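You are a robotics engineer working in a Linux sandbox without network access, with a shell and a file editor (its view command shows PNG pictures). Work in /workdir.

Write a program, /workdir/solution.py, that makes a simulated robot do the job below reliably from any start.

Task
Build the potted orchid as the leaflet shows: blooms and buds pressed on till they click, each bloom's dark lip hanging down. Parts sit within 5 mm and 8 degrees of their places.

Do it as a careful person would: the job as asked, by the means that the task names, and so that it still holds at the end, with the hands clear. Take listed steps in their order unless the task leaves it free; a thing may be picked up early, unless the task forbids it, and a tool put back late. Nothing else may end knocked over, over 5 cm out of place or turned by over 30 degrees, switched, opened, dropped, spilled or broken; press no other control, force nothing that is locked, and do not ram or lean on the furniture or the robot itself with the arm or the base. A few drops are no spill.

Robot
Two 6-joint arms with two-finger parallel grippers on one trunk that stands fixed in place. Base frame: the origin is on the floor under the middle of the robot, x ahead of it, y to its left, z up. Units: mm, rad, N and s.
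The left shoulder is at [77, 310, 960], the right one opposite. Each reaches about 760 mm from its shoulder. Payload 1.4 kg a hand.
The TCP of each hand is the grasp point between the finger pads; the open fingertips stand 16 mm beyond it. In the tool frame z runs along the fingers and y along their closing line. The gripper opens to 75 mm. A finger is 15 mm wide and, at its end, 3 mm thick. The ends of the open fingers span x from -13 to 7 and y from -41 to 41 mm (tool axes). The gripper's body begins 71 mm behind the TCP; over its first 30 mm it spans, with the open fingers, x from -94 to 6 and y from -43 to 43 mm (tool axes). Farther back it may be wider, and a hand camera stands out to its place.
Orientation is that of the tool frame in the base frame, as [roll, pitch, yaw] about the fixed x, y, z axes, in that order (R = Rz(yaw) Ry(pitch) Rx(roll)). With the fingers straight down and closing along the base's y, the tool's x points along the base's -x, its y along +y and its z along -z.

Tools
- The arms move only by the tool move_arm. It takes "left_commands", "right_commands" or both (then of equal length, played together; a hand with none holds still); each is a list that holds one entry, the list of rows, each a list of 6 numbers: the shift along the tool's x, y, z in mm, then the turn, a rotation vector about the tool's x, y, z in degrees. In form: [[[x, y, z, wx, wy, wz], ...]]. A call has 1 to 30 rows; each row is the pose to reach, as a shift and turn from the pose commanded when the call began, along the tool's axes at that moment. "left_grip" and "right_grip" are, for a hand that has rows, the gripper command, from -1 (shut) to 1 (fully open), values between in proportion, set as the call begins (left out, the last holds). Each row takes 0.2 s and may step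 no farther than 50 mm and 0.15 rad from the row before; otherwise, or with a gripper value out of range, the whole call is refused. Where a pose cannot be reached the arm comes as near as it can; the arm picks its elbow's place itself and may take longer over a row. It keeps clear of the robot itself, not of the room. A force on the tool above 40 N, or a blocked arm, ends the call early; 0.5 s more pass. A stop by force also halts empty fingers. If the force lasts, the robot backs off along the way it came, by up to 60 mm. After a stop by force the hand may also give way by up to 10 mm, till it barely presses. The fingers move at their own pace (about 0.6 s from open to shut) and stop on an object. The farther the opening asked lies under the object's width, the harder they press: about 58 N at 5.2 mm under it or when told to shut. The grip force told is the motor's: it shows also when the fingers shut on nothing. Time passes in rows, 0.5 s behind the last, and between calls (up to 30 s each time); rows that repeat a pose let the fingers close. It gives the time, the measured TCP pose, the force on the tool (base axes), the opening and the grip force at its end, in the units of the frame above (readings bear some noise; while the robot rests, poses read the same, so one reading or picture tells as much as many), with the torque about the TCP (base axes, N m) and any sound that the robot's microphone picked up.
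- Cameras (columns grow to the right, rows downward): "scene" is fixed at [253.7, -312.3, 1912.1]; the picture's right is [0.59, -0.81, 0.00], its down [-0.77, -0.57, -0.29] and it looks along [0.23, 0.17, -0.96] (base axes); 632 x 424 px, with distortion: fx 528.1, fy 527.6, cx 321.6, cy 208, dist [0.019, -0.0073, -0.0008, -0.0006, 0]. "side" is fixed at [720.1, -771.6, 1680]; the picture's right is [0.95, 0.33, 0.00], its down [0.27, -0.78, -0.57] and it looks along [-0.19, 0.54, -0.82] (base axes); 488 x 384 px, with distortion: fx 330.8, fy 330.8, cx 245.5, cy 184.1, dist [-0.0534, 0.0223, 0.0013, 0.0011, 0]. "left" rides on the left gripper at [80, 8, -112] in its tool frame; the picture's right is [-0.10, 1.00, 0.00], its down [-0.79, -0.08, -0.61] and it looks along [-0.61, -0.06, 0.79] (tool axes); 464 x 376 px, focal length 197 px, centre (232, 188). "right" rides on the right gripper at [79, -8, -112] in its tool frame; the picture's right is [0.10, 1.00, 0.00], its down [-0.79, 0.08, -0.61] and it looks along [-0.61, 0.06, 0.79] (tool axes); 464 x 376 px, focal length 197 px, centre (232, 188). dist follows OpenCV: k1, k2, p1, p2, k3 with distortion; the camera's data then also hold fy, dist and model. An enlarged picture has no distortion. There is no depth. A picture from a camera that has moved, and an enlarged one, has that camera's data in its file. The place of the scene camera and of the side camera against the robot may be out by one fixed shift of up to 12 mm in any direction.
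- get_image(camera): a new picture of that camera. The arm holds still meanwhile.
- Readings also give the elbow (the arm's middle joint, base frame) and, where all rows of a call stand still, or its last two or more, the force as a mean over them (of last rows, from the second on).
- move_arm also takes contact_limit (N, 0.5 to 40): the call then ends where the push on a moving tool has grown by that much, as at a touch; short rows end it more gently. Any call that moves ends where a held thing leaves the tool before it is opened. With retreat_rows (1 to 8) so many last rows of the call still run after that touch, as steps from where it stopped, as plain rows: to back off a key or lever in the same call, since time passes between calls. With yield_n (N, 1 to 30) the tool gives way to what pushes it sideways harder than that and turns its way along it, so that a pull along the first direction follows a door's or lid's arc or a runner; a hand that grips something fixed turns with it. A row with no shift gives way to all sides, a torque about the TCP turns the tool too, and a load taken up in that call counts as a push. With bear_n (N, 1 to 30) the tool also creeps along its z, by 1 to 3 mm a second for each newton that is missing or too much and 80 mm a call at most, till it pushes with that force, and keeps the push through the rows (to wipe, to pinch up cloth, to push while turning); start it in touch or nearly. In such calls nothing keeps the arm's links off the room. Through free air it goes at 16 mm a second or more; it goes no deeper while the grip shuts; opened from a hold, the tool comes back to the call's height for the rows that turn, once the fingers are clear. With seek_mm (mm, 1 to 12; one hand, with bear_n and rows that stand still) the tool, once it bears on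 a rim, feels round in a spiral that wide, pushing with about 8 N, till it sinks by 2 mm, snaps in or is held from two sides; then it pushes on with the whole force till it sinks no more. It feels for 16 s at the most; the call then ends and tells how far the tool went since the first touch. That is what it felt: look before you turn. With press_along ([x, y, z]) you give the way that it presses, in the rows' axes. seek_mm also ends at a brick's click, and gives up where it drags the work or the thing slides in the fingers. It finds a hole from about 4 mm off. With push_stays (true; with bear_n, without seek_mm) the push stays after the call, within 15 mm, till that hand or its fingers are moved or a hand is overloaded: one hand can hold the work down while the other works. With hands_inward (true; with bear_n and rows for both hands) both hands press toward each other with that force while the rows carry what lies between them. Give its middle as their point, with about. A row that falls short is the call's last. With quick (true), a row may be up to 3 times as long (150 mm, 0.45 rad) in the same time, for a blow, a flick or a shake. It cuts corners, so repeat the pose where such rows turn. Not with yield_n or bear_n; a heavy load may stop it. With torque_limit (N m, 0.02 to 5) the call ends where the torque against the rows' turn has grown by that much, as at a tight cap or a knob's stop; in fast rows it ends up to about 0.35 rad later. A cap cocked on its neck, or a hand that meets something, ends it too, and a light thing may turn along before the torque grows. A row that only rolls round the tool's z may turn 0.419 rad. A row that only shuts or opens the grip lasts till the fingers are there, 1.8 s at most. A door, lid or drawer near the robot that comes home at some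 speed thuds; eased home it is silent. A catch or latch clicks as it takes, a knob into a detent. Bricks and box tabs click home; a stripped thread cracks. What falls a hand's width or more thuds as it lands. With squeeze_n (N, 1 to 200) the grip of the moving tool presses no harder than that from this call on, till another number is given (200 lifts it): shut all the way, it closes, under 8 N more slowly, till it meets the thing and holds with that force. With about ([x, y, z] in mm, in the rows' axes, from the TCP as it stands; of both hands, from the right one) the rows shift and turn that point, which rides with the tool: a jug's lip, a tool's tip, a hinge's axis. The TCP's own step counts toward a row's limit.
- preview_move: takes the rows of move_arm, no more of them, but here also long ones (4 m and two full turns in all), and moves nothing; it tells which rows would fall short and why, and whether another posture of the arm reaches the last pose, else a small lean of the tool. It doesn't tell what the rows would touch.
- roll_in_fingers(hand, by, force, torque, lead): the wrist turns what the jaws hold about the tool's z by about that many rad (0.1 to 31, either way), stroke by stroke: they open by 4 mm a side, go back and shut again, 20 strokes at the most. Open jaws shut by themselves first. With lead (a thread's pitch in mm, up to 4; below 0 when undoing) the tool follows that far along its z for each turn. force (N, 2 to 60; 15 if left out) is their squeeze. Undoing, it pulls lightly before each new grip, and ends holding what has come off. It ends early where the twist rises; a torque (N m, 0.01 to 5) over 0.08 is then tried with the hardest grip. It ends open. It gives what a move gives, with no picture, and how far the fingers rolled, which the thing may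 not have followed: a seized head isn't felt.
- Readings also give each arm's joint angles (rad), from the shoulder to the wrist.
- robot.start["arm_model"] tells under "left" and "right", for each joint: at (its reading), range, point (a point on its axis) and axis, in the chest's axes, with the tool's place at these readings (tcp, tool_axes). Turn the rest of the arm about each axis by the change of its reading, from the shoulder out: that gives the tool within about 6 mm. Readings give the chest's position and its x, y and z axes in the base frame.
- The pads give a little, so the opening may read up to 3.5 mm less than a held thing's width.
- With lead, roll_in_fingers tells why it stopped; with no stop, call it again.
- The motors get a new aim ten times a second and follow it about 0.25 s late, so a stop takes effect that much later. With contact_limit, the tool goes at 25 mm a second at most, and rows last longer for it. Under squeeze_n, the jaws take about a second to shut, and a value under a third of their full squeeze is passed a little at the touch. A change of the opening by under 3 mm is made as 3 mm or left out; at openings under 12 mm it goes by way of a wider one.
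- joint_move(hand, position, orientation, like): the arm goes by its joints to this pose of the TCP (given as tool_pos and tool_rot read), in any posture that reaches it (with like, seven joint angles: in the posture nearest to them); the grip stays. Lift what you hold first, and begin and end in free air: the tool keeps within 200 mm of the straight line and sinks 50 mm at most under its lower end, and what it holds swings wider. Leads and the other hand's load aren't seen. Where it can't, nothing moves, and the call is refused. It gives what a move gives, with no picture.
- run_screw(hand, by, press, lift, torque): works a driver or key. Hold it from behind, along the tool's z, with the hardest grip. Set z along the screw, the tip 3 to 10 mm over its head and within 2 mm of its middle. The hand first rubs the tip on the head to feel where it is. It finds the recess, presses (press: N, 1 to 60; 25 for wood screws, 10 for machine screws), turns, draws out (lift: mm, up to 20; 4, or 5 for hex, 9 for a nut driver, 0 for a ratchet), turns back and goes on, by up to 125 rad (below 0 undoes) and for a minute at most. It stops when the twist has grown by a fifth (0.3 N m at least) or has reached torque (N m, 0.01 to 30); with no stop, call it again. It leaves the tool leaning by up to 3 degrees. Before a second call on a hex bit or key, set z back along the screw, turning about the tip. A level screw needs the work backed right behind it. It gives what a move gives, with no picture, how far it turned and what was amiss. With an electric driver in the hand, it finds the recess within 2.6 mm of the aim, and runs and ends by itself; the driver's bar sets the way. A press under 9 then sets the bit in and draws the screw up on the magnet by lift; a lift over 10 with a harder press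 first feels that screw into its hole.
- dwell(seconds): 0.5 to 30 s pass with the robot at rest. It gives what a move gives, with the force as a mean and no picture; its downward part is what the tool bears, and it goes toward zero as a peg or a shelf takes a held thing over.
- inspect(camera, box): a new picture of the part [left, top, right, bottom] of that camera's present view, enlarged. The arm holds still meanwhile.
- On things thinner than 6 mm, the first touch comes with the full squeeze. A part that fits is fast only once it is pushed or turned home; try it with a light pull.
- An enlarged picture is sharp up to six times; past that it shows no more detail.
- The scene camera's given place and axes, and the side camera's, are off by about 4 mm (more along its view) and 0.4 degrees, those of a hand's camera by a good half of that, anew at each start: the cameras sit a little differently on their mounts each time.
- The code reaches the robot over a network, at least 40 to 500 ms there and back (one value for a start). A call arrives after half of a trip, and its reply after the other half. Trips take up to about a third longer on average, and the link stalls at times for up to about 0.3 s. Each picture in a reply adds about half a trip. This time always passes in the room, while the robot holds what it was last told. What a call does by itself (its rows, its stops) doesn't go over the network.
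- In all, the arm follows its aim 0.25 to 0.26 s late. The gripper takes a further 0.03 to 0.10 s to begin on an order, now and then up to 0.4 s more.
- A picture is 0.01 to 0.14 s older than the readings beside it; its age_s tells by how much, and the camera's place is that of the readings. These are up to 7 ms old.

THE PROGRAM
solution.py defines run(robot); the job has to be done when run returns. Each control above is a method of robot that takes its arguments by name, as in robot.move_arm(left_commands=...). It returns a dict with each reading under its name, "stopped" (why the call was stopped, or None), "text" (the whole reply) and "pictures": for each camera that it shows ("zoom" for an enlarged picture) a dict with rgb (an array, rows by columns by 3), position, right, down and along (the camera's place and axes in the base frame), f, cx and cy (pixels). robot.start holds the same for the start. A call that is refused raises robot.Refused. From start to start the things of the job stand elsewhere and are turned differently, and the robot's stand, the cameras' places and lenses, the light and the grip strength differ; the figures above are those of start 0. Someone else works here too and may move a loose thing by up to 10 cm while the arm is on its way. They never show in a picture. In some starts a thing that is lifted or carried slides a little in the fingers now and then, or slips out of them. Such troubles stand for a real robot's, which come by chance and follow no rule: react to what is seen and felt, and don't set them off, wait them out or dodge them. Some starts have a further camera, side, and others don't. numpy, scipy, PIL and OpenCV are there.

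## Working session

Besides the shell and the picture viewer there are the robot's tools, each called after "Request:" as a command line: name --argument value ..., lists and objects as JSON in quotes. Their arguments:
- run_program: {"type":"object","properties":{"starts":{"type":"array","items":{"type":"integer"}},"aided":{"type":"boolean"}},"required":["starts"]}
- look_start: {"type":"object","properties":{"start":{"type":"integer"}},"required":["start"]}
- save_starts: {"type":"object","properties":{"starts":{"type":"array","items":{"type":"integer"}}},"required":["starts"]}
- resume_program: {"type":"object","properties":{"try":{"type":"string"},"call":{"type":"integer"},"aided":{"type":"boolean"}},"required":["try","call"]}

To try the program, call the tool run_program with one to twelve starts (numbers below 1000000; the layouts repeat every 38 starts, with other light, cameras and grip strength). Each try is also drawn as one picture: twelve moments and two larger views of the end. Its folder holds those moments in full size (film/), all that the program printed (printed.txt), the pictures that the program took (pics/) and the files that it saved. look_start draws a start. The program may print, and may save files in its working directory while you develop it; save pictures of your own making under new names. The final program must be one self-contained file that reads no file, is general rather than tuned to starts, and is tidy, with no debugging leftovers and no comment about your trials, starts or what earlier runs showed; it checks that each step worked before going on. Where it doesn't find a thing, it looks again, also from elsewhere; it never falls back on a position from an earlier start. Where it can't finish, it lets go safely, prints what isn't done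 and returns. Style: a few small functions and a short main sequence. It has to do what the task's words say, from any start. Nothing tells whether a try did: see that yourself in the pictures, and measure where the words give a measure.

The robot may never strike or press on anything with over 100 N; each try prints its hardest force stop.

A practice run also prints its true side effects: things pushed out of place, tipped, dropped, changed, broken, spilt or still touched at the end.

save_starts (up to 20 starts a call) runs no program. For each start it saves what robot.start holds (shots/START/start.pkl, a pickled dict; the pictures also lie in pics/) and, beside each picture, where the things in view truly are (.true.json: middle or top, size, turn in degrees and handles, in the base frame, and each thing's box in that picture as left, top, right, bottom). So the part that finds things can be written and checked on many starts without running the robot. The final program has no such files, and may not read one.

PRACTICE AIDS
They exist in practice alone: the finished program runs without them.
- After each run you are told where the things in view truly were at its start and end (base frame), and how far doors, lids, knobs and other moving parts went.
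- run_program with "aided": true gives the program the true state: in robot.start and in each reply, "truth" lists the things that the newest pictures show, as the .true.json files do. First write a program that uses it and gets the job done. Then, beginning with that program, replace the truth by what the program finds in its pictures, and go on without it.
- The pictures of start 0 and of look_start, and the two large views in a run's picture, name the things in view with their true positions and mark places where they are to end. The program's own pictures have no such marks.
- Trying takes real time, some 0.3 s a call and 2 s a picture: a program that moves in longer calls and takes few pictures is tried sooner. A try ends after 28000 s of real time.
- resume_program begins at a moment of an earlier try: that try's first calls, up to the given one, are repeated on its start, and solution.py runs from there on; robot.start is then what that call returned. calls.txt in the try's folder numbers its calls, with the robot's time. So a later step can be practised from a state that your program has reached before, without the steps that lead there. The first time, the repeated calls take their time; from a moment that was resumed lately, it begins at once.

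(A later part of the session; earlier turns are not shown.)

```bash
cd /workdir && cat dev/src/e_arm.py dev/src/f_space.py
```

```text
# ---------------------------------------------------------------- the arms

PLAY = np.array([[6.2, 5, 5, 9, 14, 11], [0, 2.1, 2.3, 8.5, 0, 0]]) / 1000  # how far friction leaves each joint behind, and more for each N m
SAG = np.array([[0, 2, 0, 0, 0, 0], [0, -0.6, -0.7, 0, 0, 0]]) / 1000  # how far each joint has to be aimed off, and more for each N m
LEVER = np.array([500, 500, 400, 250, 200, 100])  # mm of travel for each radian of a joint
STIFFNESS = np.array([80, 80, 80, 10, 10, 10]) * 1000.0  # N mm for each radian that a joint is held off its aim
FULL_WIDTH = 75.0


def finger_balls():
    """Balls (x, y, z, radius) that hold the finger whose inner face is at y = 0."""
    balls = []
    for z, r in (13.5, 2), (10, 2.2), (6, 2.5), (2, 2.8), (-3, 3), (-9, 3.4), (-16, 4.5), (-25, 6.5), (-36, 9), (-50, 12), (-62, 14):
        low, high, inner = (np.interp(-z, -FINGER[:, 0], FINGER[:, i]) for i in (1, 2, 3))
        n = int((high - low - 2 * r) / (1.7 * r)) + 2
        balls += [(x, inner + r - 0.3, z, r + max(-z - 12, 0) / 15) for x in np.linspace(low + r, high - r, n)]
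    return np.array(balls)


FINGER_BALLS = finger_balls()
BODY_BALLS = np.array([(x, y, -80, 11) for x in np.linspace(-85, -3, 7) for y in np.linspace(-35, 35, 6)]
                      + [(x, y, -96, 18) for x in np.linspace(-78, -10, 4) for y in (-30, 0, 30)]
                      + [(-44, 0, z, 38) for z in (-125, -150, -180)] + [(88, y, -122, 17) for y in (-8, 8)]
                      + [(x, 0, -126, 16) for x in (5, 32, 59)])


def hand_balls(widths):
    """For each opening, balls that hold the hand."""
    finger = FINGER_BALLS + np.multiply.outer(np.atleast_1d(widths), [[0, 0.5, 0, 0]])
    return np.concatenate([finger, finger * [1, -1, 1, 1], np.broadcast_to(BODY_BALLS, (len(finger), *BODY_BALLS.shape))], 1)


def carry(T, balls):
    """Balls moved by poses (n, 4, 4)."""
    points = apply(T, balls[..., :3])
    return np.concatenate([points, np.broadcast_to(balls[..., 3:], (*points.shape[:2], 1))], -1)


def between(A, B, share):
    """The pose that part of the way from A to B, on a straight line."""
    return A @ untwist(twist(inv(A) @ B) * share)


def thing_balls(model, T, radius=2.0):
    points = apply(T, model.skin(5))
    return np.c_[points, np.full(len(points), radius)]


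class Trouble(Exception):
    """A step that didn't go as planned."""


class Arm:
    """One arm with its camera. Its poses and joint angles are the true ones, as far as they are calibrated."""

    def __init__(self, robot, side):
        self.robot, self.side = robot, side
        self.kin, self.nominal = Kinematics(robot.start, side), Kinematics(robot.start, side)
        self.offsets, self.backlash = np.zeros(6), 0.0
        self.trim, self.way = np.zeros(6), np.zeros(6)
        self.held, self.heard, self.adrift, self.setbacks = None, "", False, []
        self.update(robot.start)
        self.goal, self.command = self.read, self.nominal.forward(self.read)
        self.mount = self.given_mount = inv(self.command) @ camera_of(robot.start["pictures"][side])

    def update(self, reply):
        self.angles = list(reply[self.side + "_joint angles"])
        T = self.nominal.forward(np.array(self.angles)[Kinematics.JOINTS])
        self.read = self.nominal.inverse(pose(T[:3, :3], reply[self.side + "_tool_pos"]))[0][0]
        self.width = reply[self.side + "_width"]
        self.heard += "".join(line for line in reply["text"].splitlines() if "heard" in line)

    @property
    def q(self):
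        return self.read + self.offsets + self.backlash * self.way * np.eye(6)[0]

    @property
    def T(self):
        return self.kin.forward(self.q)

    @property
    def aim(self):
        return self.kin.forward(self.goal + self.offsets)

    @property
    def eye(self):
        return self.T @ self.mount

    @property
    def load(self):
        return self.held and thing_balls(self.held.model, self.held.local)

    def joints(self, T):
        qs, margin = self.kin.inverse(T)
        if margin.min() < 0.005:
            raise Trouble(f"a place is beyond the {self.side} arm's reach")
        return qs if T.ndim == 3 else qs[0]

    def balls(self, qs, width=None, load=None):
        """Balls (n, k, 4) that hold the hand, the links and a load (balls in the tool frame)."""
        T, p, _ = self.kin.chain(qs)
        links = [p[:, a] + (p[:, a + 1] - p[:, a]) * s for a, shares in ((1, (0.6, 0.8)), (2, np.arange(6) / 6), (3, (0, 0.5, 1))) for s in shares]
        links = np.concatenate([np.stack(links, 1), np.full((len(T), len(links), 1), 45.0)], -1)
        hand = carry(T, hand_balls(self.width if width is None else width))
        return np.concatenate([hand, links] + ([] if load is None else [carry(T, load)]), 1)

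    def send(self, poses, **options):
        """Command poses, in as many rows and calls as that takes."""
        rows = []
        for T in poses:
            last = rows[-1] if rows else self.command
            n = int(max(np.array(gap(last, T)) / (46, 8))) + 1
            rows += [between(last, T, (i + 1) / n) for i in range(n)]
        for chunk in np.array_split(np.array(rows), -(-len(rows) // 30)):
            steps = [(twist(inv(self.command) @ T) * np.repeat([1, 180 / np.pi], 3)).tolist() for T in chunk]
            reply = self.robot.move_arm(**{self.side + "_commands": [steps]}, **options)
            self.update(reply)
            self.command = chunk[-1]
            if reply["stopped"] or "out of reach" in reply["text"]:
                self.reset()
                raise Trouble(f"the {self.side} arm fell short: {reply['stopped'] or 'out of reach'}")

    def reset(self):
        """After a move that fell short, make the measured pose the commanded one."""
        self.goal, self.command, self.way, self.adrift = self.read, self.nominal.forward(self.read), np.zeros(6), True
        position, orientation = self.command[:3, 3].tolist(), Rotation.from_matrix(self.command[:3, :3]).as_euler("xyz").tolist()
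        with contextlib.suppress(self.robot.Refused):
            self.update(self.robot.joint_move(hand=self.side, position=position, orientation=orientation, like=self.angles))
            self.adrift = False

    def bearing(self, qs):
        """The torques (N m) that the arm's own weight puts on its joints."""
        T, p, axes = self.kin.chain(qs)
        masses = (1.2, (p[:, 1] + p[:, 2]) / 2, 1), (1.0, (p[:, 2] + p[:, 3]) / 2, 2), (0.6, p[:, 4], 3), (0.8, T[:, :3, 3] - 130 * T[:, :3, 2], 5)
        return sum(0.0098 * kg * np.sum(np.cross(at[:, None] - p, -Z) * axes, 2) * (np.arange(6) <= last) for kg, at, last in masses)

    def follow(self, path, learn=0.0, ahead=0.0):
        """Drive through joint angles, aiming past each by what friction holds back and by ahead; learn from where the arm ends."""
        if self.adrift:
            self.reset()
        aims, torques = [], self.bearing(path)
        plays, sags = PLAY[0] + PLAY[1] * np.abs(torques), SAG[0] + SAG[1] * torques + self.trim
        for q, play, sag, more in zip(path - self.offsets, plays, sags, np.broadcast_to(ahead, path.shape)):
            way = np.where(np.abs(q - self.goal) > 2e-4, np.sign(q - self.goal), self.way)
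            if not aims and (way != self.way).any():
                aims.append(self.goal + sag + play * way)
            self.way, self.goal = way, q
            aims.append(q + more + sag + play * way - self.backlash * way * np.eye(6)[0])
        self.send(self.nominal.chain(aims + aims[-1:])[0])
        self.trim = np.clip(self.trim + learn * (path[-1] - self.q), -0.015, 0.015)

    def line(self, A, B, step):
        """Joint angles that lead straight from one pose to another."""
        n = int(max(np.array(gap(A, B)) / (step, step / 2))) + 1
        return self.joints(np.array([between(A, B, (i + 1) / n) for i in range(n)]))

    def straight(self, T, step=4.0):
        self.follow(self.line(self.aim, T, step))

    def enter(self, T, way):
        """Go straight to a pose, and press on if the tool falls short along the way there."""
        self.straight(T, 3.5)
        for _ in range(2):
            short = (T[:3, 3] - self.T[:3, 3]) @ way
            if short > 1.3:
                self.straight(shift(*way * min(short, 4)) @ self.aim)

    def back_off(self, mm):
        self.straight(self.aim @ shift(z=-mm), 7.0)

    def approach(self, T, back, tolerance, point, tries=4):
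        """Come to a pose from a short way back, again and again until a point of the tool is that near across the way."""
        start, way = shift(*back) @ T, unit(back)
        path = self.line(start, T, 3.0)
        short = path[-1] - self.joints(start)
        path = path - np.outer(np.linspace(1, 0, len(path)), np.sign(short) * np.maximum(0.012 - np.abs(short), 0))
        for attempt in range(tries):
            self.follow(np.r_[self.line(self.aim, self.kin.forward(path[0]), 8.0), path], 0.7 if attempt < 2 else 0.4)
            miss = apply(self.T, point) - apply(T, point)
            if np.linalg.norm(miss - way * (miss @ way) * 0.7) < tolerance:
                return

    def relax(self):
        """Stop pressing, and stay where the tool is."""
        self.goal, self.way = self.read, np.zeros(6)
        self.follow(self.q[None])

    def wiggle(self, T, way, radius, force=0.0):
        """Go to a pose while the wrist circles, which frees a held part that catches on the edge of its hole.

        A force is built up meanwhile, with which the part's origin presses on along that way; the circles grow with it.
        """
        i, (_, points, axes) = np.arange(1, 19), self.kin.chain(self.q)
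        slopes = np.cross(axes[0], self.held.T[:3, 3] - points[0])
        levers = np.maximum(np.linalg.norm(np.cross(slopes[3:5], way), axis=1), 110)
        pushed = force * np.minimum(i / 8, 1)
        circle = (radius + 0.6 * pushed) * np.minimum(np.minimum(i, i[-1] - i) / 2.5, 1) * np.exp(2j * np.pi * i / 9)
        path = np.linspace(self.goal + self.offsets, self.joints(T), len(i) + 1)[1:]
        path[:, 3:5] += np.c_[circle.real, circle.imag] / levers
        self.follow(path, ahead=np.outer(pushed, slopes @ way / STIFFNESS))
        if force:
            self.relax()

    def grip(self, width, force=200):
        """Open or shut the fingers, pressing no harder than that."""
        options = {self.side + "_grip": float(np.clip(2 * width / FULL_WIDTH - 1, -1, 1)), "squeeze_n": force}
        self.send([self.command], **options)
        for _ in range(6):
            before = self.width
            if width and abs(before - width) < 1.5:
                return
            self.send([self.command])
            if abs(self.width - before) < 0.3:
                return

    def slacken(self):
        """Keep hold, but as lightly as the fingers can."""
        for force in 4, 1:
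            self.send([self.command] * 3, **{self.side + "_grip": -1, "squeeze_n": force})

    def take(self, thing):
        self.held = thing
        thing.attach(self)

    def let_go(self, opening, parent=None):
        self.held.attach(parent)
        self.held = None
        self.grip(opening)


# ---------------------------------------------------------------- keeping clear

ROBOT_BOXES = [((-300, -450, 0), (180, 450, 874)), ((-90, -50, 0), (20, 50, 1800)), ((-300, 500, 0), (215, 1000, 920)),
               ((0, 240, 0), (125, 360, 1010)), ((0, -360, 0), (125, -240, 1010))]
ROOM = 14.0  # mm kept free around an arm that travels
BALL_SIZES = np.array([3.5, 8, 12, 18, 50])


def box_distance(points, low, high):
    out = np.maximum(np.asarray(low) - points, points - np.asarray(high))
    return np.linalg.norm(np.maximum(out, 0), axis=-1) + np.minimum(out.max(-1), 0)


def gap_to(tree, balls, enough):
    """The gap between each ball and some points, counted up to a limit."""
    gaps = np.full(balls.shape[:-1], float(enough))
    for group in balls[..., 3] < 10, balls[..., 3] >= 10:
        part = balls[group]
        gaps[group] = tree.query(part[:, :3], distance_upper_bound=part[:, 3].max(initial=0) + enough)[0] - part[:, 3]
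    return np.minimum(gaps, enough)


class Space:
    """The table, the robot's stand, some things and perhaps the balls of another arm, none smaller than berth, as obstacles."""

    def __init__(self, table, things, balls=None, margin=0.0, berth=30.0):
        self.table, self.margin = table, margin
        self.stand, self.flat = [(np.eye(4), *corners) for corners in ROBOT_BOXES], [(np.eye(4), (*table[0], 0), (*table[1], TABLE))]
        self.flat += [(inv(t.T), t.model.vertices.min(0), t.model.vertices.max(0)) for t in things if t.kind in FIXTURES]
        self.trees = [(cKDTree(np.concatenate([np.zeros((1, 3))] + [t.skin for t in things if t.kind not in FIXTURES + ("leaflet",)])), 0)]
        self.trees += [(cKDTree(t.skin), 15) for t in things if t.kind == "leaflet"]
        if balls is not None:
            sizes = np.maximum(BALL_SIZES[np.searchsorted(BALL_SIZES, balls[:, 3])], berth)
            self.trees += [(cKDTree(balls[sizes == size, :3]), size) for size in set(sizes)]

    def clearance(self, balls, enough=25.0, furniture=True):
        """For sets of balls (n, k, 4), the least gap of each to the obstacles, counted up to a limit."""
        balls = balls + [0, 0, 0, self.margin]
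        gaps = np.min([gap_to(tree, balls, enough + thick) - thick for tree, thick in self.trees], 0)
        low, back = balls[..., 2] - balls[..., 3] < TABLE + 20 + enough, balls[..., 0] - balls[..., 3] < 215 + enough
        for boxes, near, spare in ((self.flat, low, 0), (self.stand, back, self.margin + 8)) if furniture else ():
            for T, *corners in boxes:
                gaps[near] = np.minimum(gaps[near], box_distance(apply(T, balls[near, :3]), *corners) - balls[near, 3] + spare)
        return gaps.min(1)

    def room(self, arm, poses, width, load=None, enough=ROOM):
        """For tool poses: the clearance of the arm, or a number far below zero where it can't reach."""
        qs, margin = arm.kin.inverse(poses)
        gaps = np.full(len(qs), -99.0)
        reached = np.flatnonzero(margin > 0.045)
        for part in np.array_split(reached, len(reached) // 400 + 1) if len(reached) else ():
            gaps[part] = self.clearance(arm.balls(qs[part], np.broadcast_to(width, len(qs))[part], load), enough)
        return gaps


def travel(a, b):
    return np.linalg.norm((a - b) * LEVER, axis=-1)


def waypoints(arm, ends, n=500):
    """Joint angles to try on the way: behind and above its ends at first, then farther and farther afield."""
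    rng = np.random.default_rng(0)
    near = [shift(z=up) @ T @ shift(z=-back) for up, back in ((0, 50), (50, 0), (70, 70), (0, 120), (150, 0)) for T in arm.kin.chain(ends)[0]]
    qs, margin = arm.kin.inverse(np.array(near))
    mixed = ends[0] + rng.uniform(-0.3, 1.3, (n, 6)).clip(0, 1) * (ends[1] - ends[0])
    spread = np.linspace(0.2, 0.7, n)[:, None]
    far = (mixed + spread * (rng.normal(size=(n, 6)) - np.eye(6)[1])).clip(*(arm.kin.range + [0.08, -0.08]).T)
    return np.r_[qs[margin > 0.06], far]


def way_out(arm, space, q):
    """Joint angles that lead in a straight line from q to where the arm has room, without coming nearer to anything."""
    T, options = arm.kin.forward(q), []
    for i, way in enumerate(unit([-T[:3, 2], Z, Z - T[:3, 2], *(side * T[:3, a] for a in (0, 1) for side in (1, -1))])):
        poses = np.array([shift(*way * mm) @ T for mm in range(0, 100, 6)])
        room = space.room(arm, poses, arm.width, arm.load)
        room[np.maximum.accumulate(np.maximum.accumulate(room) - room) > 1.5] = -FAR
        options.append((room.max() - room.argmax() / 8 - i / 3, poses[:room.argmax() + 1]))
        if room.max() >= ROOM and not i:
            break
    return arm.kin.inverse(max(options, key=lambda option: option[0])[1])[0]


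def find_route(arm, space, start, goal, overhang):
    """Joint angles between which the arm can travel in straight joint moves, or None. A tree of ways grows from either end.

    What the hand carries keeps over the table, but for that overhang.
    """
    ends, load = np.array([start, goal]), arm.load
    at_ends = space.clearance(arm.balls(ends, load=load))

    def inland(qs):
        return inside(space.table, arm.kin.chain(qs)[0][:, :3, 3]) if arm.held else np.zeros(len(qs))

    shore = min(*inland(ends), 80) - overhang

    def advance(a, b):
        """b if the way there is free, else a place short of the obstacle."""
        qs = np.linspace(a, b, int(travel(a, b) / np.clip(at_ends.min() + space.margin, 5, 12)) + 2)
        need = np.minimum(ROOM, (at_ends - 1.5 + 0.15 * travel(qs[:, None], ends)).min(1))
        for i in range(0, len(qs), 16):
            part = np.s_[i:i + 16]
            blocked = (space.clearance(arm.balls(qs[part], load=load), ROOM) < need[part]) | (inland(qs[part]) < shore)
            if blocked.any():
                return qs[max(i + blocked.argmax() - 4, 0)]
        return b

    def extend(tree, target):
        way = min(tree, key=lambda way: travel(way[-1], target))
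        tree.append(way + [advance(way[-1], target)])
        return tree[-1]

    def shorten(route):
        k = next(k for k in range(len(route) - 1, 0, -1) if k == 1 or advance(route[0], route[k]) is route[k])
        return [route[0]] + (shorten(route[k:]) if k < len(route) - 1 else [route[k]])

    if advance(start, goal) is goal:
        return ends
    trees = [[start]], [[goal]]
    for i, target in enumerate(waypoints(arm, ends) if at_ends.min() + space.margin > -8 else ()):
        one = extend(trees[i % 2], target)
        two = extend(trees[1 - i % 2], one[-1])
        if two[-1] is one[-1]:
            route = (one + two[-2::-1])[::1 - 2 * (i % 2)]
            for _ in range(2):
                route = shorten([q for a, b in zip(route, route[1:]) for q in np.linspace(a, b, 3, endpoint=False)] + route[-1:])[::-1]
            return np.array(route)
    return None


def paced(route, step=42.0):
    """Joint angles along a route that start and end gently and slow down at its corners."""
    rows = []
    for a, b in zip(route, route[1:]):
        t = np.linspace(0, 1, int(travel(a, b) / step) + 3)[1:]
        rows.append(a + np.outer(0.3 * t + 0.7 * t * t * (3 - 2 * t), b - a))
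    return np.concatenate(rows)
```

```bash
cd /workdir && cat dev/src/g_cell.py
```

```text
# ---------------------------------------------------------------- the robot among the things

PARKS = np.array([(-0.6, -0.9, 2.3, 1.1, 1.57, 0), (0.25, -0.9, 2.3, 1.1, 1.57, 0)])
DOWNWARD = np.array([turn(Z, yaw) @ turn(Y, -tilt) @ turn(Y, 180) @ turn(Z, roll)
                     for yaw in range(-120, 121, 15) for tilt in range(4, 110, 12) for roll in range(-90, 91, 30)])


class Cell:
    """Both arms, the cameras and what is known about the things."""

    def __init__(self, robot):
        self.robot, self.arms = robot, [Arm(robot, side) for side in SIDES]
        self.lenses = {name: robot.start["pictures"][name] for name in ("scene", *SIDES)}
        self.whites = {name: grey_of(picture["rgb"]) for name, picture in self.lenses.items()}
        self.scene, self.table, self.things = camera_of(self.lenses["scene"]), None, []
        self.seated, self.done, self.rng = {}, set(), np.random.default_rng(0)

    def all(self, kind):
        return [thing for thing in self.things if thing.kind == kind]

    def one(self, kind):
        if not self.all(kind):
            raise Trouble(f"the {kind} isn't in sight")
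        return self.all(kind)[0]

    @property
    def pot(self):
        return self.one("pot")

    @property
    def plant(self):
        return [self.pot, *self.seated.values()]

    def forget(self, thing):
        """Give up a thing that isn't where it was, with all that sits on it."""
        for part in [t for t in self.things if t.parent is thing]:
            self.forget(part)
        self.things.remove(thing)
        self.seated = {seat: part for seat, part in self.seated.items() if part is not thing}
        self.done &= set(self.seated)

    def other(self, arm):
        return self.arms[arm is self.arms[0]]

    def space(self, without=(), more=(), **options):
        """The obstacles that no hand holds."""
        left_out = [arm.held for arm in self.arms] + list(without)
        return Space(self.table, [t for t in self.things if t not in left_out] + list(more), **options)

    def around(self, arm, margin=0.0):
        """The obstacles for an arm, among them the other arm."""
        other = self.other(arm)
        return self.space(balls=other.balls(other.q, load=other.load)[0], margin=margin)

    def go(self, arm, q, margin=0.0, yields=True):
        """Travel to joint angles, around whatever is in the way; the other arm makes room if it may."""
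        other = self.other(arm)
        yields = yields and not other.held
        if yields and Space(self.table, [], other.balls(other.q)[0]).clearance(arm.balls(q, load=arm.load), 60, False)[0] < 60:
            self.park(other)
        for overhang in 15, 300:
            space = self.around(arm, margin)
            out, back = way_out(arm, space, arm.q), way_out(arm, space, q)[::-1]
            route = find_route(arm, space, out[-1], back[0], overhang)
            if route is not None:
                arm.trim = np.zeros(6)
                return arm.follow(np.r_[out[1:], paced(route), back[1:]])
            if yields:
                self.park(other)
        raise Trouble(f"the {arm.side} arm has no free way")

    def park(self, arm, which=0):
        if travel(arm.q, PARKS[which]) > 80:
            self.go(arm, PARKS[which], yields=False)

    def photo(self, arm, point, radius):
        """An enlarged view of a point's surroundings, from an arm's camera or else from the scene camera."""
        name = arm.side if arm else "scene"
        lens, c = self.lenses[name], apply(inv(arm.eye if arm else self.scene), point)
        size = np.array(lens["rgb"].shape[1::-1])
        half = size / 2 * np.clip(2 * radius * lens["f"] / max(c[2], 1) / size[1], 1 / 6, 1)
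        centre = np.clip(c[:2] / max(c[2], 1) * lens["f"] + [lens["cx"], lens["cy"]], half, size - half)
        picture = self.robot.inspect(camera=name, box=np.round(np.r_[centre - half, centre + half]).astype(int).tolist())["pictures"]["zoom"]
        if arm:
            arm.read = arm.nominal.inverse(camera_of(picture) @ inv(arm.given_mount))[0][0]
        view = View(picture, self.whites[name], arm.eye if arm else self.scene)
        view.doubt = view.doubt * (1 if arm else 2)
        for each in self.arms:
            view.cover_balls(each.balls(each.q)[0] + [0, 0, 0, 0.7 if each is arm else 3])
        if arm:
            view.hide(PALM, arm.T)
        return view

    def masked(self, view, thing):
        """A view with what other things hide of a thing left out."""
        view = view.copy()
        if thing.kind == "pot":
            view.cover(apply(thing.T, MODELS["walls"].skin(2)), 2)
        for other in self.things:
            near = np.linalg.norm(np.cross(other.middle - thing.middle, unit(thing.middle - view.camera[:3, 3])))
            if other is not thing and other.kind not in ("leaflet", "pad", "board") and near < thing.model.radius + other.model.radius + 10:
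                view.cover(other.skin, other.model.spacing)
        return view

    def estimates(self, things, views, poses=None):
        """First guesses of the poses of things; how far off each may be depends on what holds it."""
        found = []
        for thing, T in zip(things, poses or [thing.T for thing in things]):
            base, middle = found[0] if found and thing.parent is things[0] else None, thing.model.middle
            if base:
                prior = leeway(thing.local, (0.8, 0.8, 3), (3, 3, 6))
            elif thing.kind == "pot":
                prior = leeway(T, 3, (0.5, 0.5, 2), SOIL * Z)
            elif isinstance(thing.parent, Arm):
                prior = leeway(thing.local, (3, 2, 3), (3, 6, 3), apply(inv(thing.local), 9 * Z))
            elif thing.kind in STEMS and thing.parent:
                prior = leeway(T, 2.5, (1, 1, 4), STEMS[thing.kind][0])
            else:
                prior = leeway(T, 6, 7, middle)
            found.append(Estimate(thing.model, T, prior, [self.masked(view, thing) for view in views], base))
        return found

    def survey(self):
        """Look over the table with the scene camera, and add what isn't known yet."""
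        height, width = self.lenses["scene"]["rgb"].shape[:2]
        boxes = [[round(k) for k in (i * width / 3, j * height / 3, (i + 1) * width / 3, (j + 1) * height / 3)] for j in range(3) for i in range(3)]
        view = View(mosaic([self.robot.inspect(camera="scene", box=b)["pictures"]["zoom"] for b in boxes]), self.whites["scene"], self.scene)
        for arm in self.arms:
            view.cover_balls(arm.balls(arm.q)[0] + [0, 0, 0, 8])
        if self.table is None:
            self.table, self.things = find_table(view), [find_leaflet(view)]
        find_things(view, self.things, self.table)
        for pot in self.all("pot"):
            if pot.T[0, 0] < 0:
                pot.T = pot.T @ turn(Z, 180)

    def viewpoints(self, arm, point, ahead, space, room=ROOM):
        """Joint angles from which an arm has a point at that place in its tool frame, and the lines of sight."""
        poses = shift(*point) @ DOWNWARD @ shift(*-np.asarray(ahead, float))
        qs, margin = arm.kin.inverse(poses)
        poses, qs = poses[margin > 0.1], qs[margin > 0.1]
        free = space.room(arm, poses, arm.width, arm.load, room) >= room
        return qs[free], unit(point - (poses[free] @ arm.mount)[:, :3, 3])


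def solve_calibration(cell, sightings, fingers, seen):
    """The arms' errors and the pot's pose that best explain the pictures of the pot and of the fingers."""
    own_spread = np.r_[np.full(6, 0.04), 0.002, np.full(3, 1.6), np.full(3, 0.005), np.full(3, 2.0), np.full(3, 0.002)]
    spread = np.r_[own_spread, own_spread, 10, 10, 4, 0.003, 0.003, 0.03, 1, 1, 0.3, 0.001, 0.001, 0.005]

    def adopt(p):
        for arm, own in zip(cell.arms, p[:38].reshape(2, 19)):
            arm.offsets, arm.backlash, arm.mount = own[:6], own[6], arm.given_mount @ untwist(own[7:13])
            foot = arm.kin.points[0]
            arm.kin.base = untwist(p[38:44]) @ shift(*foot) @ untwist(own[13:]) @ shift(*-foot)
        cell.pot.T = seen @ untwist(p[44:])

    def misses(p):
        adopt(p * spread)
        terms = [p]
        for arm in cell.arms:
            qs = [read + arm.offsets + arm.backlash * way * np.eye(6)[0] for read, way, _, _ in sightings[arm.side]]
            for T, (_, _, M, root) in zip(arm.kin.chain(qs)[0] if qs else (), sightings[arm.side]):
                terms.append(root @ twist(inv(T @ arm.mount @ M) @ cell.pot.T))
            terms += [root @ twist(inv(arm.mount @ M)) for M, root in fingers[arm.side]]
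        return np.concatenate(terms)

    adopt(least_squares(misses, np.zeros(len(spread)), loss="soft_l1", f_scale=3, max_nfev=12).x * spread)


def in_camera(estimate):
    """An estimate's pose in its one camera's frame, and the root of its information matrix."""
    return inv(estimate.views[0].camera) @ estimate.T, np.linalg.cholesky(inv(estimate.covariance)).T


def sight_pot(cell, arm, doubt):
    view, pot = cell.photo(arm, apply(cell.pot.T, SOIL * Z), 65 + doubt), cell.pot
    view.doubt = np.array([0.5, 0.5, 0.5, 0.0015, 0.0015, 0.0015])
    view = cell.masked(view, pot)
    T = slide(view, pot.model, pot.T, doubt, np.arange(-3, 4) * doubt / 30)
    found, = fit([Estimate(pot.model, T, leeway(T, 25, 6, SOIL * Z), [view])], (20, 14, 10, 6, 4, 3, 3))
    return [(arm.read, arm.way, *in_camera(found))] if found.share > 0.6 else []


def sight_fingers(cell, arm):
    """Pictures of an arm's own fingertips against a bare part of the table."""
    spots = box(cell.table[0, 0] + np.arange(100, 500, 40), np.linspace(cell.table[0, 1] + 70, cell.table[1, 1] - 70, 26), [TABLE])
    taken = cKDTree(np.concatenate([t.model.skin(12) @ t.T[:3, :3].T + t.T[:3, 3] for t in cell.things])[:, :2]).query(spots[:, :2])[0]
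    for spot in spots[np.argsort(0.1 * np.linalg.norm(spots - arm.kin.points[0], axis=1) - np.minimum(taken, 120))]:
        qs, _ = cell.viewpoints(arm, spot, -arm.mount[:3, 3] * 1.2, cell.around(arm), 40)
        if len(qs):
            cell.go(arm, qs[travel(qs, arm.q).argmin()])
            break
    found = []
    for width in (60, 25):
        arm.grip(width)
        view = cell.photo(arm, apply(arm.T, -5 * Z), 0.45 * width + 15)
        view.rgb, view.doubt = view.rgb / np.percentile(view.rgb, 90, axis=(0, 1)).astype(np.float32), view.doubt / 4
        view.depth[:] = FAR
        estimate, = fit([Estimate(gripper_model(arm.width), arm.T, leeway(arm.T, 4, 1), [view])], (24, 16, 10, 6, 4, 3))
        found += [in_camera(estimate)] if estimate.share > 0.6 else []
    return found


def calibrate(cell):
    """Find how far the arms and cameras are off their readings, by looking at the pot from many postures."""
    sightings, fingers, seen = {side: [] for side in SIDES}, {side: [] for side in SIDES}, cell.pot.T
    for arm in cell.arms:
        visited = [PARKS[0]]
        for i in range(14):
            known = len(sightings[arm.side])
            margin, ahead = (45, 240) if known < 3 else (15, (110, 200)[i % 2])
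            qs, sights = cell.viewpoints(arm, apply(cell.pot.T, SOIL * Z), (15, 0, ahead), cell.around(arm, margin))
            qs = qs[sights[:, 2] < -0.55]
            if known < 8 and len(qs):
                novelty = np.linalg.norm((qs[:, None] - visited) * [3, 1.5, 1.5, 1.5, 1.5, 0.7], axis=2).min(1)
                visited.append(qs[novelty.argmax() if known else np.abs(qs[:, 3:] - [0, 1.57, 0]).sum(1).argmin()])
                with contextlib.suppress(Trouble):
                    cell.go(arm, visited[-1], margin)
                    sightings[arm.side] += sight_pot(cell, arm, 70 if known < 2 else 40 if known < 4 else 12)
                    solve_calibration(cell, sightings, fingers, seen)
        if len(sightings[arm.side]) < 6:
            raise Trouble(f"the {arm.side} camera doesn't find the pot")
        fingers[arm.side] = sight_fingers(cell, arm)
        solve_calibration(cell, sightings, fingers, seen)
        cell.park(arm)
    error = (cell.pot.T - seen)[:2, 3]
    cell.scene, cell.table = shift(*error) @ cell.scene, cell.table + error
    for thing in cell.things:
        if thing is not cell.pot:
            thing.T = shift(*error) @ thing.T
```

```bash
cd /workdir && cat dev/src/h_plan.py
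```

```text
# ---------------------------------------------------------------- where the parts belong

class Seat:
    """A part's pose in the part that takes it. It goes in by depth against that part's z; the hand may leave it short by slack."""

    def __init__(self, kind, base, T, depth, slack):
        self.kind, self.base, self.T, self.depth, self.slack = kind, base, T, depth, slack
        self.variants = np.array([T @ turn(Z, roll) for roll in range(0, 360, 20 if kind == "bud" else 360)])

    def offset(self, thing, base):
        """How far a thing is out of this seat: across (mm), along (mm) and in angle (degrees)."""
        T = inv(base.T) @ thing.T
        miss = T[:3, 3] - self.T[:3, 3]
        return np.hypot(*miss[:2]), miss[2], angle(T[:3, 2], Z) if self.kind == "bud" else gap(T, self.T)[1]


def leaflet_steps():
    """The seats in the leaflet's order: long leaves, short leaves, then each spike with its blooms and its bud."""
    seats = [Seat(kind, "pot", turn(Z, heading) @ shift(out, 0, SOIL - LEAF_DEPTH), LEAF_DEPTH, 2)
             for kind, heading, out in (("long leaf", 90, 34), ("long leaf", -90, 34), ("short leaf", 0, 28), ("short leaf", 180, 28))]
    for spike, y in ("tall spike", 14), ("short spike", -14):
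        seats.append(Seat(spike, "pot", frame(-X, -Y, (0, y, SOIL - SPIKE_DEPTH)), SPIKE_DEPTH, 2))
        seats += [Seat("bloom" if root else "bud", spike, shift(x, y, COLLAR), PEG_TIP - COLLAR, 4.2) for x, y, root in PEGS[spike]]
    return seats


LEAF_DEPTH, SPIKE_DEPTH = 22.0, 35.0
SEATS = leaflet_steps()


def finished_plant(T):
    """The pot at T and all parts as they will sit in it."""
    parts = [Thing("pot", T)]
    for seat in SEATS:
        parts.append(Thing(seat.kind, seat.T, next(part for part in parts if part.kind == seat.base)))
    return parts


# ---------------------------------------------------------------- choosing grasps and places

BACK_OFF = 40.0  # mm from which the fingers come straight to a grasp
LIFT = 35.0 * Z
HOVER = 20.0  # mm short of its hole at which a part is first looked at
PINCH_ROOM = 18.0  # mm by which the fingers open wider than what they pinch
WEAK = 2.6  # the cost from which a grasp will do for carrying, but not for pushing a part home
DIRECT, RELAYED = "direct", "relayed"
DETOUR = 1.6  # the cost of laying a thing down on its way
AWKWARD = 4.0  # the cost from which two hands are too cramped to work at one peg
POT_ROOM = 14.0  # mm kept free beside the pot's way


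def grip_sites(kind):
    """Where the fingers can hold a thing: middle, closing direction, width, and how much less it is liked."""
    if kind == "bloom":
        return [((0, 0, 13.5), (np.cos(a), np.sin(a), 0), 44.5, 0) for a in np.radians(range(0, 180, 10))]
    if kind == "bud":
        rolled = [(np.sin(a), np.cos(a), 0) for a in np.radians([0, 15, -15, 30, -30])]
        return [((0, 0, z), y, width, cost + abs(y[0])) for y in rolled for z, width, cost in ((17, 15.4, 0), (7, 10, 0.3))]
    if "leaf" in kind:
        rib, normal, half = BLADES[kind]
        return ([((x, 0, z), Y, 14, -x / 8) for x in (0, -2) for z in (33, 30, 27)] + [((0, 0, z), X, 5, 0.3) for z in (31, 28)]
                + [((-2, 0, 33), (-0.4 * roll, 1, roll), 14 + 11 * abs(roll), WEAK + abs(roll)) for roll in (0.25, -0.25, 0.45, -0.45)]
                + [(rib[i], Y + normal[i] * roll, 2 * half[i], WEAK + 5 * abs(roll)) for i, roll in ((5, 0), (6, 0), (7, 0), (6, 0.2), (6, -0.2))]
                + [(rib[i] + Y * side * (half[i] - 8), normal[i], 2.5, WEAK + i / 20) for i in (3, 5, 7) for side in (1, -1)])
    stem, sites = STEMS[kind], [((0, 39, 0), X, 10, 0.5)]
    for i in range(8, 130, 8):
        across = np.cross(unit(stem[i + 1] - stem[i - 1]), Z)
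        sites += [(stem[i], across * np.cos(a) + Z * np.sin(a), 6, abs(i - 45) / 60 + abs(a)) for a in np.radians([0, 20, -20, 40, -40])]
    return sites + [((x, y, 2), (np.cos(a), np.sin(a), 0), 9.5, np.hypot(x, y) / 150)
                    for x, y, _ in PEGS[kind] for a in np.radians(range(0, 180, 15))]


def between_pads(points, spare=1.5):
    """The opening at which the fingers meet some points (tool frame), if they come a little off."""
    x, y, z = points.T
    low, high, inner = (np.interp(spare - z, -FINGER[:, 0], FINGER[:, i]) for i in (1, 2, 3))
    return 2 * (np.abs(y) - inner)[(z < FINGER[0, 0] + spare) & (x > low - spare) & (x < high + spare)].max(initial=0)


class Grasps:
    """Tool poses in a thing's frame that hold it, with the fingers' width, their opening before and after, and a cost."""

    def __init__(self, kind):
        rows = [(frame(y, X if abs(y[0]) < 0.9 else Z, c) @ turn(Z, a) @ turn(X, flip) @ shift(-1.5, 0, -depth), w, cost + (depth > 8) * 0.3)
                for c, y, w, cost in grip_sites(kind) for a in range(0, 360, 6) for flip in (90, -90) for depth in (11.5, 7)]
        T, width, cost = (np.array(v) for v in zip(*rows))
        tree, keep = cKDTree(MODELS[kind].skin(1.2)), np.flatnonzero((np.abs(T[:, 2, 2]) > 0.45) | (kind not in STEMS))
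        for back, wider, least in (0, 1, -0.6), (0, 15, 2.5), (12, 15, 2.5), (25, 15, 2.5):
            parts = np.array_split(keep, len(keep) // 1000 + 1)
            keep = np.concatenate([k[gap_to(tree, carry(T[k] @ shift(z=-back), hand_balls(width[k] + wider)), 3).min(1) > least] for k in parts])
        if "leaf" in kind:
            keep = [k for k in keep if cost[k] >= WEAK or between_pads(apply(inv(T[k]), tree.data)) < width[k] + 0.8]
        self.T, self.width, self.cost = T[keep], width[keep], cost[keep]
        self.opening, self.release = self.width + 15, np.maximum(self.width + 9, 14)
        if kind == "bloom":
            self.cost += np.arccos(-self.T[:, 2, 2].clip(-1, 1))


grasps_of = functools.lru_cache(None)(Grasps)


class Station:
    """Poses, any of which will do, at which a hand takes or leaves a thing; the way out from there, and the obstacles.

    pinches tells for each arm how its partner could pinch the thing home meanwhile: costs and the room that the partner takes.
    """

    def __init__(self, poses, away, space, firm=False, pinches=None):
        self.poses, self.away, self.space, self.firm, self.pinches = np.reshape(poses, (-1, 4, 4)), away, space, firm, pinches
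        self.known = {}

    def crowding(self, arm, poses, openings):
        """For tool poses there: a cost for lack of room, infinite where the hand can't come and go."""
        keys = [(arm, T.tobytes(), opening) for T, opening in zip(poses, openings)]
        new = [i for i, key in enumerate(keys) if key not in self.known]
        if new:
            self.known.update(zip([keys[i] for i in new], self.measure(arm, poses[new], openings[new])))
        return np.array([self.known[key] for key in keys])

    def measure(self, arm, poses, openings):
        cost = self.partnering(arm, poses, openings) if self.pinches else np.zeros(len(poses))
        left = np.flatnonzero(np.isfinite(cost))
        for out, back, least in (0, 0, -2.6), (0, BACK_OFF, 4), (1, 0, 2), (0, 4, 0), (0, 18, 1.5), (0.5, 0, 1):
            if len(left) and (self.away.any() or not out):
                room = self.space.room(arm, shift(*out * self.away) @ poses[left] @ shift(z=-back), openings[left], enough=least + 4)
                cost[left] += np.where(room > least, (least + 4 - room) / 8, np.inf)
                left = left[room > least]
        for pivot in (-7, 7) if self.firm and len(left) else ():
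            room = self.space.room(arm, poses[left] @ shift(z=9) @ turn(Y, pivot) @ shift(z=-9), openings[left], enough=0)
            cost[left] += np.clip(-1 - room, 0, 4) / 2.5
        return cost

    def partnering(self, arm, poses, openings):
        balls, cost = arm.balls(arm.kin.inverse(poses)[0], openings - 10), np.full(len(poses), np.inf)
        for effort, partner in self.pinches[arm]:
            left = np.flatnonzero(cost > effort / 3)
            left = left[partner.clearance(balls[left, :2 * len(FINGER_BALLS):3], 2, False) > 1.5]
            room = partner.clearance(balls[left], 6, False)
            cost[left] = np.minimum(cost[left], np.where(room > 1.5, effort / 3 + (6 - room) / 8, np.inf))
        return cost


def swept(cell, arm, P, opening):
    """An arm that comes straight to a tool pose, as an obstacle."""
    qs = arm.joints(P @ np.array([shift(z=-back) for back in (0, BACK_OFF / 2, BACK_OFF)]))
    return Space(cell.table, [], np.concatenate(arm.balls(qs, opening)), berth=0)


def seat_station(cell, seat, plant):
    """Where a hand leaves a part in its seat, on a plant built so far; on a peg, if it can be, with room for the other hand to pinch."""
    base, short, space, pinches = next(part for part in plant if part.kind == seat.base), seat.slack / 2, Space(cell.table, plant), {}
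    if seat.base != "pot":
        poses, cost = clear_pinches(cell.table, seat.kind, base.T @ seat.T, plant)
        for arm in cell.arms:
            costs = rank_pinches(arm, seat.kind, poses, cost, space, 100)
            pinches[cell.other(arm)] = [(costs[k], swept(cell, arm, poses[k], pinch_opening(seat.kind))) for k in some_of(costs / 2, 20, cell.rng)]
    for partners in pinches, None:
        station = Station(base.T @ shift(z=short) @ seat.variants, base.T[:3, 2] * (seat.depth - short + HOVER), space, True, partners)
        if not partners or easiest(cell.arms, seat.kind, goal=station) < AWKWARD:
            return station


def strain(arm, poses):
    """For tool poses: a cost for being near the end of the arm's reach, infinite beyond, or near where it had a setback."""
    qs, margin = arm.kin.inverse(poses)
    cost = 6 * np.maximum(0.3 - margin, 0) + sum(1.5 * np.maximum(1 - travel(qs, q) / 300, 0) for q in arm.setbacks)
    return np.where(margin > 0.05, cost, np.inf).reshape(poses.shape[:-2])


def rank(arm, cost, stops, wanted=1):
    """Costs of options that each take the hand to some stops (station, tool poses, openings), the cheapest few at least."""
    cost = cost + sum(strain(arm, poses) for _, poses, _ in stops)
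    order, total = np.argsort(cost, kind="stable")[:np.isfinite(cost).sum()], np.full(len(cost), np.inf)
    for i in range(0, len(order), 100):
        part = order[i:i + 100]
        if (total < cost[part[0]] + 0.4).sum() >= wanted:
            break
        total[part] = cost[part]
        for station, poses, openings in stops:
            part = part[np.isfinite(total[part])]
            total[part] += station.crowding(arm, poses[part], np.broadcast_to(openings, len(cost))[part])
    return total


def rank_grasps(arm, kind, start=None, goal=None, wanted=1):
    """For each grasp, the cost of taking a thing at one station and of leaving it at another; either may be left out."""
    grasps, n = grasps_of(kind), len(goal.poses) if goal else 1
    k = np.tile(np.arange(len(grasps.T)), n)
    stops = [(goal, (goal.poses[:, None] @ grasps.T).reshape(-1, 4, 4), grasps.release[k])] if goal else []
    stops += [(start, start.poses @ grasps.T[k], grasps.opening[k])] if start else []
    cost = np.where((grasps.cost >= WEAK) & bool(goal and goal.firm), np.inf, grasps.cost)
    return rank(arm, cost[k], stops, wanted).reshape(n, -1).min(0)


def cheapest(arms, costs):
    """Cost, arm and number of the best option, given a function that tells an arm's costs."""
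    options = [(np.r_[costs(arm), np.inf], arm) for arm in arms]
    return min(((cost.min(), arm, cost.argmin()) for cost, arm in options), key=lambda option: option[0])


def easiest(arms, kind, start=None, goal=None):
    return min(rank_grasps(arm, kind, start, goal).min() for arm in arms)


def some_of(costs, n, rng):
    """The numbers of up to n finite costs, mostly of the cheapest."""
    return np.argsort(costs + rng.exponential(0.7, len(costs)))[:min(n, np.isfinite(costs).sum())]


def beside_hand(cell, kind, local, width, costs):
    """The costs of grasps, with more for coming near a hand that holds the thing at local, and then opens and draws back."""
    grasps, k, total = grasps_of(kind), some_of(costs, 250, cell.rng), np.full(len(costs), np.inf)
    giver = carry(np.array([shift(z=-back) for back in (0, 0, 15, 30)]), hand_balls(width + np.array([0, 15, 15, 15])))
    space = Space(cell.table, [], giver.reshape(-1, 4), berth=0)
    total[k] = costs[k] + 1 + (local @ grasps.T[k])[:, 2, 2]
    for back in 0, 20, 40:
        k = k[np.isfinite(total[k])]
        room = space.clearance(carry(local @ grasps.T[k] @ shift(z=-back), hand_balls(grasps.opening[k])), 12, False)
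        total[k] += np.where(room > 3, (12 - room) / 12, np.inf)
    return total


def rank_relays(cell, arm, kind, start, goal):
    """For some grasps, the cost of taking a thing at one station and of handing it over for the other hand to leave at another."""
    grasps, first = grasps_of(kind), rank_grasps(arm, kind, start, wanted=400)
    second, total = rank_grasps(cell.other(arm), kind, goal=goal, wanted=100), np.full(len(first), np.inf)
    for k in some_of(first / 3, 30, cell.rng):
        total[k] = first[k] / 2 + beside_hand(cell, kind, inv(grasps.T[k]), grasps.width[k], second).min()
    return total


def best_grasp(cell, thing, goal, arms=None, relayed=False):
    start, ranking = Station(thing.T, LIFT * thing.loose, cell.space(without=[thing])), functools.partial(rank_relays, cell) if relayed else rank_grasps
    return cheapest(arms or cell.arms, lambda arm: ranking(arm, thing.kind, start, goal))


def find_meeting(cell, giver, goal):
    """A tool pose in mid-air at which the other hand can take over what a hand holds, and its grasp, which suits a goal."""
    thing, taker, space, grasps = giver.held, cell.other(giver), cell.space(), grasps_of(giver.held.kind)
    costs = beside_hand(cell, thing.kind, thing.local, giver.width, rank_grasps(taker, thing.kind, goal=goal, wanted=300))
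    ks, poses = some_of(2 * costs, 25, cell.rng), np.tile(np.eye(4), (12000, 1, 1))
    poses[:, :3, :3] = Rotation.random(len(poses), cell.rng).as_matrix()
    poses[:, :3, 3] = cell.rng.uniform((cell.table[0, 0] + 80, -300, TABLE + 80), (600, 300, TABLE + 400), (len(poses), 3))
    poses = poses[np.isfinite(strain(giver, poses))]
    cost = costs[ks] + (strain(giver, poses) + poses[:, 2, 3] / 300)[:, None] + strain(taker, poses[:, None] @ thing.local @ grasps.T[ks])
    best = np.argsort(cost.min(1, initial=np.inf))[:400]
    for i in best[space.room(giver, poses[best], giver.width, giver.load, 25) >= 25]:
        if np.isfinite(cost[i]).any():
            k, backs = ks[cost[i].argmin()], np.array([shift(z=-back) for back in (0, 40, 80)])
            coming, giving = poses[i] @ thing.local @ grasps.T[k] @ backs, Space(cell.table, [], giver.balls(giver.joints(poses[i]))[0], berth=0)
            if min(space.room(giver, poses[i] @ backs, giver.width).min(), space.room(taker, coming, grasps.opening[k]).min(),
                   4 * giving.room(taker, coming, grasps.opening[k]).min()) > 11:
                return poses[i], k
    raise Trouble(f"the hands can't pass a {thing.kind} on")


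def resting_places(cell, thing, up, shunned=np.zeros((0, 3))):
    """Poses in which a thing could be laid down that way up, clear of all else and of some shunned points. Small things may lie on boards."""
    others = [t for t in cell.things if t is not thing and t.kind not in ("leaflet", "pad") + FIXTURES * (thing.kind in FLOWERS)]
    tree = cKDTree(np.concatenate([t.skin for t in others] + [shunned])[:, :2])
    paper = cKDTree(cell.all("leaflet")[0].skin)
    rng, low, high = cell.rng, cell.table[0] + 40, (700, cell.table[1, 1] - 40)
    poses = np.array([shift(*rng.uniform(low, high), 0) @ level(up, rng.uniform(0, 360)) @ shift(*-thing.model.middle) for _ in range(8000)])
    points = apply(poses, thing.model.skin(9))
    points[..., 2] += TABLE - points[..., 2].min()
    free = inside(cell.table, points).min(1) > 25
    if "spike" not in thing.kind:
        free &= ground(cell.things, points, 6).max(1) == ground(cell.things, points, -6).min(1)
    free[free] = tree.query(points[free][..., :2], distance_upper_bound=20)[0].min(1) > 18
    free[free] = paper.query(points[free], distance_upper_bound=50)[0].min(1) > 45
    return np.array([settle(thing.kind, T, cell.things) for T in poses[free][:2500]]).reshape(-1, 4, 4)


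def handiness(places, kind, costs, rng):
    """For resting poses of one tilt: how well some arms get there with the grasps that have a finite cost for them (0: not at all)."""
    grasps, total = grasps_of(kind), np.zeros(len(places))
    for arm in costs if len(places) else ():
        which = np.flatnonzero(np.isfinite(costs[arm]))
        balls = carry(places[0] @ grasps.T[which], hand_balls(grasps.opening[which]))
        which = which[(balls[..., 2] - balls[..., 3]).min(1, initial=FAR) > apply(places[0], MODELS[kind].vertices)[:, 2].min() - 2]
        if len(which):
            which = which[some_of(costs[arm][which], 70, rng)]
            total += np.exp(-costs[arm][which] - 2 * strain(arm, places[:, None] @ grasps.T[which])).sum(1)
    return total


def find_stopover(cell, thing, goal, shunned=np.zeros((0, 3)), future=()):
    """A station to lay a thing down at, and the cost of going on to a goal by way of it. future: parts to come.

    If there is none to go on from, it is one where an arm that suits the goal, or else any, can take the thing easily.
    """
    kind, now, later = thing.kind, cell.space(without=[thing]), cell.space(without=[thing], more=future)
    start, places = Station(thing.T, LIFT, now), {}
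    onward, anyhow = {arm: rank_grasps(arm, kind, goal=goal, wanted=300) for arm in cell.arms}, dict.fromkeys(cell.arms, grasps_of(kind).cost)
    nearer = {arm: anyhow[arm] for arm in cell.arms if np.isfinite(onward[arm]).any()}
    for aim, takers in (goal, onward), (None, nearer), (None, anyhow):
        for up in dict.fromkeys([tuple(LAID[kind]), tuple(min(RESTS[kind], key=lambda up: angle(up, thing.T[2, :3])))]):
            if up not in places:
                poses = resting_places(cell, thing, up, np.concatenate([shunned] + [part.skin for part in future]))
                places[up] = poses, handiness(poses, kind, {arm: rank_grasps(arm, kind, start, wanted=300) for arm in cell.arms}, cell.rng)
            poses, there = places[up]
            score, options = np.minimum(there, 0.3) * np.sqrt(handiness(poses, kind, takers, cell.rng)), []
            for T in poses[some_of(np.where(score > 0, -4 * np.log(score + 1e-30), np.inf), 30, cell.rng)]:
                if len(options) < 4:
                    stopover = Station(T, LIFT, now)
                    cost = easiest(takers, kind, Station(T, LIFT, later), aim) + easiest(cell.arms, kind, start, stopover) / 2
                    options += [(cost + max(1 - inside(cell.table, T[:3, 3]) / 130, 0), stopover)] if cost < np.inf else []
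            if options:
                cost, stopover = min(options, key=lambda option: option[0])
                return cost if aim else 20.0 if takers is nearer else 40.0, stopover
    return np.inf, None


def choose_way(cell, things, goal, detour):
    """One of some things, rather a left one, and its way to a goal: direct, relayed by the other hand, or over a stopover."""
    def best():
        return min(options, key=lambda option: option[0] - option[1].middle[1] / 300)

    kind, options = things[0].kind, [(best_grasp(cell, thing, goal)[0], thing, DIRECT) for thing in things]
    fair = easiest(cell.arms, kind, goal=goal) + detour + 0.5
    if best()[0] > fair and kind not in FLOWERS:
        options += [(best_grasp(cell, thing, goal, relayed=True)[0], thing, RELAYED) for thing in things]
    for thing in sorted(things, key=lambda thing: best_grasp(cell, thing, None)[0] - thing.middle[1] / 300)[:3] if best()[0] > fair else ():
        cost, stopover = find_stopover(cell, thing, goal)
        options.insert(0, (cost + detour, thing, stopover))
        if best()[0] < fair + 2:
            break
    return best()[1:]


def find_spare_place(cell, arm):
    """A resting pose for what a hand holds, however it holds it."""
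    thing, space, options = arm.held, cell.space(), []
    for up in RESTS[thing.kind]:
        places = resting_places(cell, thing, up)
        poses = shift(z=LIFT[2]) @ places @ inv(thing.local)
        room = space.room(arm, poses, arm.width + 20, enough=LIFT[2])
        cost = strain(arm, poses) - room / 8 + angle(up, LAID[thing.kind]) / 60 - np.minimum(inside(cell.table, places[:, :3, 3]), 120) / 60
        options += [(c, T) for c, T in zip(cost[room > 5], places[room > 5])]
    if not options:
        raise Trouble(f"there is no room to lay down a {thing.kind}")
    return min(options, key=lambda option: option[0])[1]


@functools.lru_cache(None)
def pinch_poses(kind):
    """Tool poses, in the frame of a bloom or bud on its peg, with a finger before it and one behind the peg; their costs and span."""
    top = MODELS[kind].vertices[:, 2].max() + 2
    rows = [(shift(z=top / 2 - 3.5) @ turn(Z, heading) @ turn(X, 90 + tilt) @ turn(Z, roll) @ shift(z=tilt / 20 - 11) @ turn(Z, flip) @ shift(-1.5),
             tilt / 12 + abs(roll) / 10) for heading in range(0, 360, 5) for tilt in (0, 7, 14) for roll in (0, -7, 7) for flip in (0, 180)]
    return *(np.array(v) for v in zip(*rows)), top + 7


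def pinch_opening(kind):
    return pinch_poses(kind)[2] + PINCH_ROOM


def clear_pinches(table, kind, T, rest):
    """The pinches of a part seated at T that keep the hand off the rest of the plant, and their costs."""
    poses, cost, span = pinch_poses(kind)
    poses, space = T @ poses, Space(table, rest)
    keep = np.flatnonzero(poses[:, 2, 2] < 0.2)
    for wider, back, least in (3, 0, -1), (PINCH_ROOM, 0, 1.5), (PINCH_ROOM, 16, 1.5), (PINCH_ROOM, 32, 2):
        keep = keep[space.clearance(carry(poses[keep] @ shift(z=-back), hand_balls(span + wider)), 3, False) > least] if len(keep) else keep
    return poses[keep], cost[keep]


def rank_pinches(arm, kind, poses, cost, space, wanted=1):
    return rank(arm, cost, [(Station(poses, 0 * Z, space), poses, pinch_opening(kind))], wanted)


def pot_path(start, end):
    """Poses on the pot's way to its place; the last stretch goes straight toward the robot."""
    before = shift(np.clip(start[0, 3] - end[0, 3], 0, 25)) @ end
    legs = [(A, B, int(max(np.array(gap(A, B)) / (5, 3))) + 1) for A, B in ((start, before), (before, end))]
    return np.array([between(A, B, (i + 1) / n) for A, B, n in legs for i in range(n)])


def pot_track(start, end):
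    """Points that the pot's sides sweep over on its way."""
    sides = [apply(turn(Z, a), box([50.5], np.linspace(-50.5, 50.5, 15), [0])) for a in range(0, 360, 90)]
    return apply(pot_path(start, end), np.concatenate(sides)).reshape(-1, 3)


def in_track(thing, track):
    return cKDTree(track[:, :2]).query(apply(thing.T, thing.model.skin(5))[:, :2], distance_upper_bound=POT_ROOM)[0].min() < POT_ROOM


def choose_pot_place(cell):
    """Where the pot can be dragged to so that the arms reach its slots from above and pinch every peg, with few things in the way."""
    plant = finished_plant(shift(z=TABLE))
    needs = [clear_pinches(cell.table, part.kind, part.T, plant[:i]) for i, part in enumerate(plant) if part.kind in FLOWERS]
    needs.append((np.array([shift(-24, 0, TABLE + SOIL + 20) @ turn(Y, 180) @ turn(Z, roll) for roll in (0, 180)]), 0))
    nearest = max([apply(rack.T, rack.model.vertices)[:, 0].max() for rack in cell.all("rack")] + [cell.table[0, 0] + 120]) + 58
    near = [t for t in cell.things if t.loose and np.linalg.norm(t.middle - cell.pot.middle) < 350 + t.model.radius]

    @functools.lru_cache(None)
    def reach(x, y, yaw):
        T = shift(x, y) @ turn(Z, yaw)
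        return min(max((arm.kin.inverse(T @ poses)[1] - 0.03 * cost).max() for arm in cell.arms) for poses, cost in needs)

    def merit(x, y, yaw):
        track = pot_track(cell.pot.T, shift(x, y, TABLE) @ turn(Z, yaw))
        if (ground(cell.things, track, 4) > TABLE).any():
            return -1
        effort = sum(0.02 + 0.04 * ("spike" in t.kind) for t in near if in_track(t, track)) + abs(y - cell.pot.T[1, 3]) / 8e3 + abs(yaw) / 1e3
        effort += np.interp(y, (-75, -30, 0), (0, 0.05, 0.15))
        return min(reach(x, y, yaw - 2.5), reach(x, y, yaw + 2.5), 0.2) - effort

    x, y, yaw = max(box(max(nearest, 430) + np.arange(0, 60, 18), range(-165, 166, 15), range(-10, 11, 5)), key=lambda place: merit(*place))
    return shift(x, y, TABLE) @ turn(Z, yaw)
```

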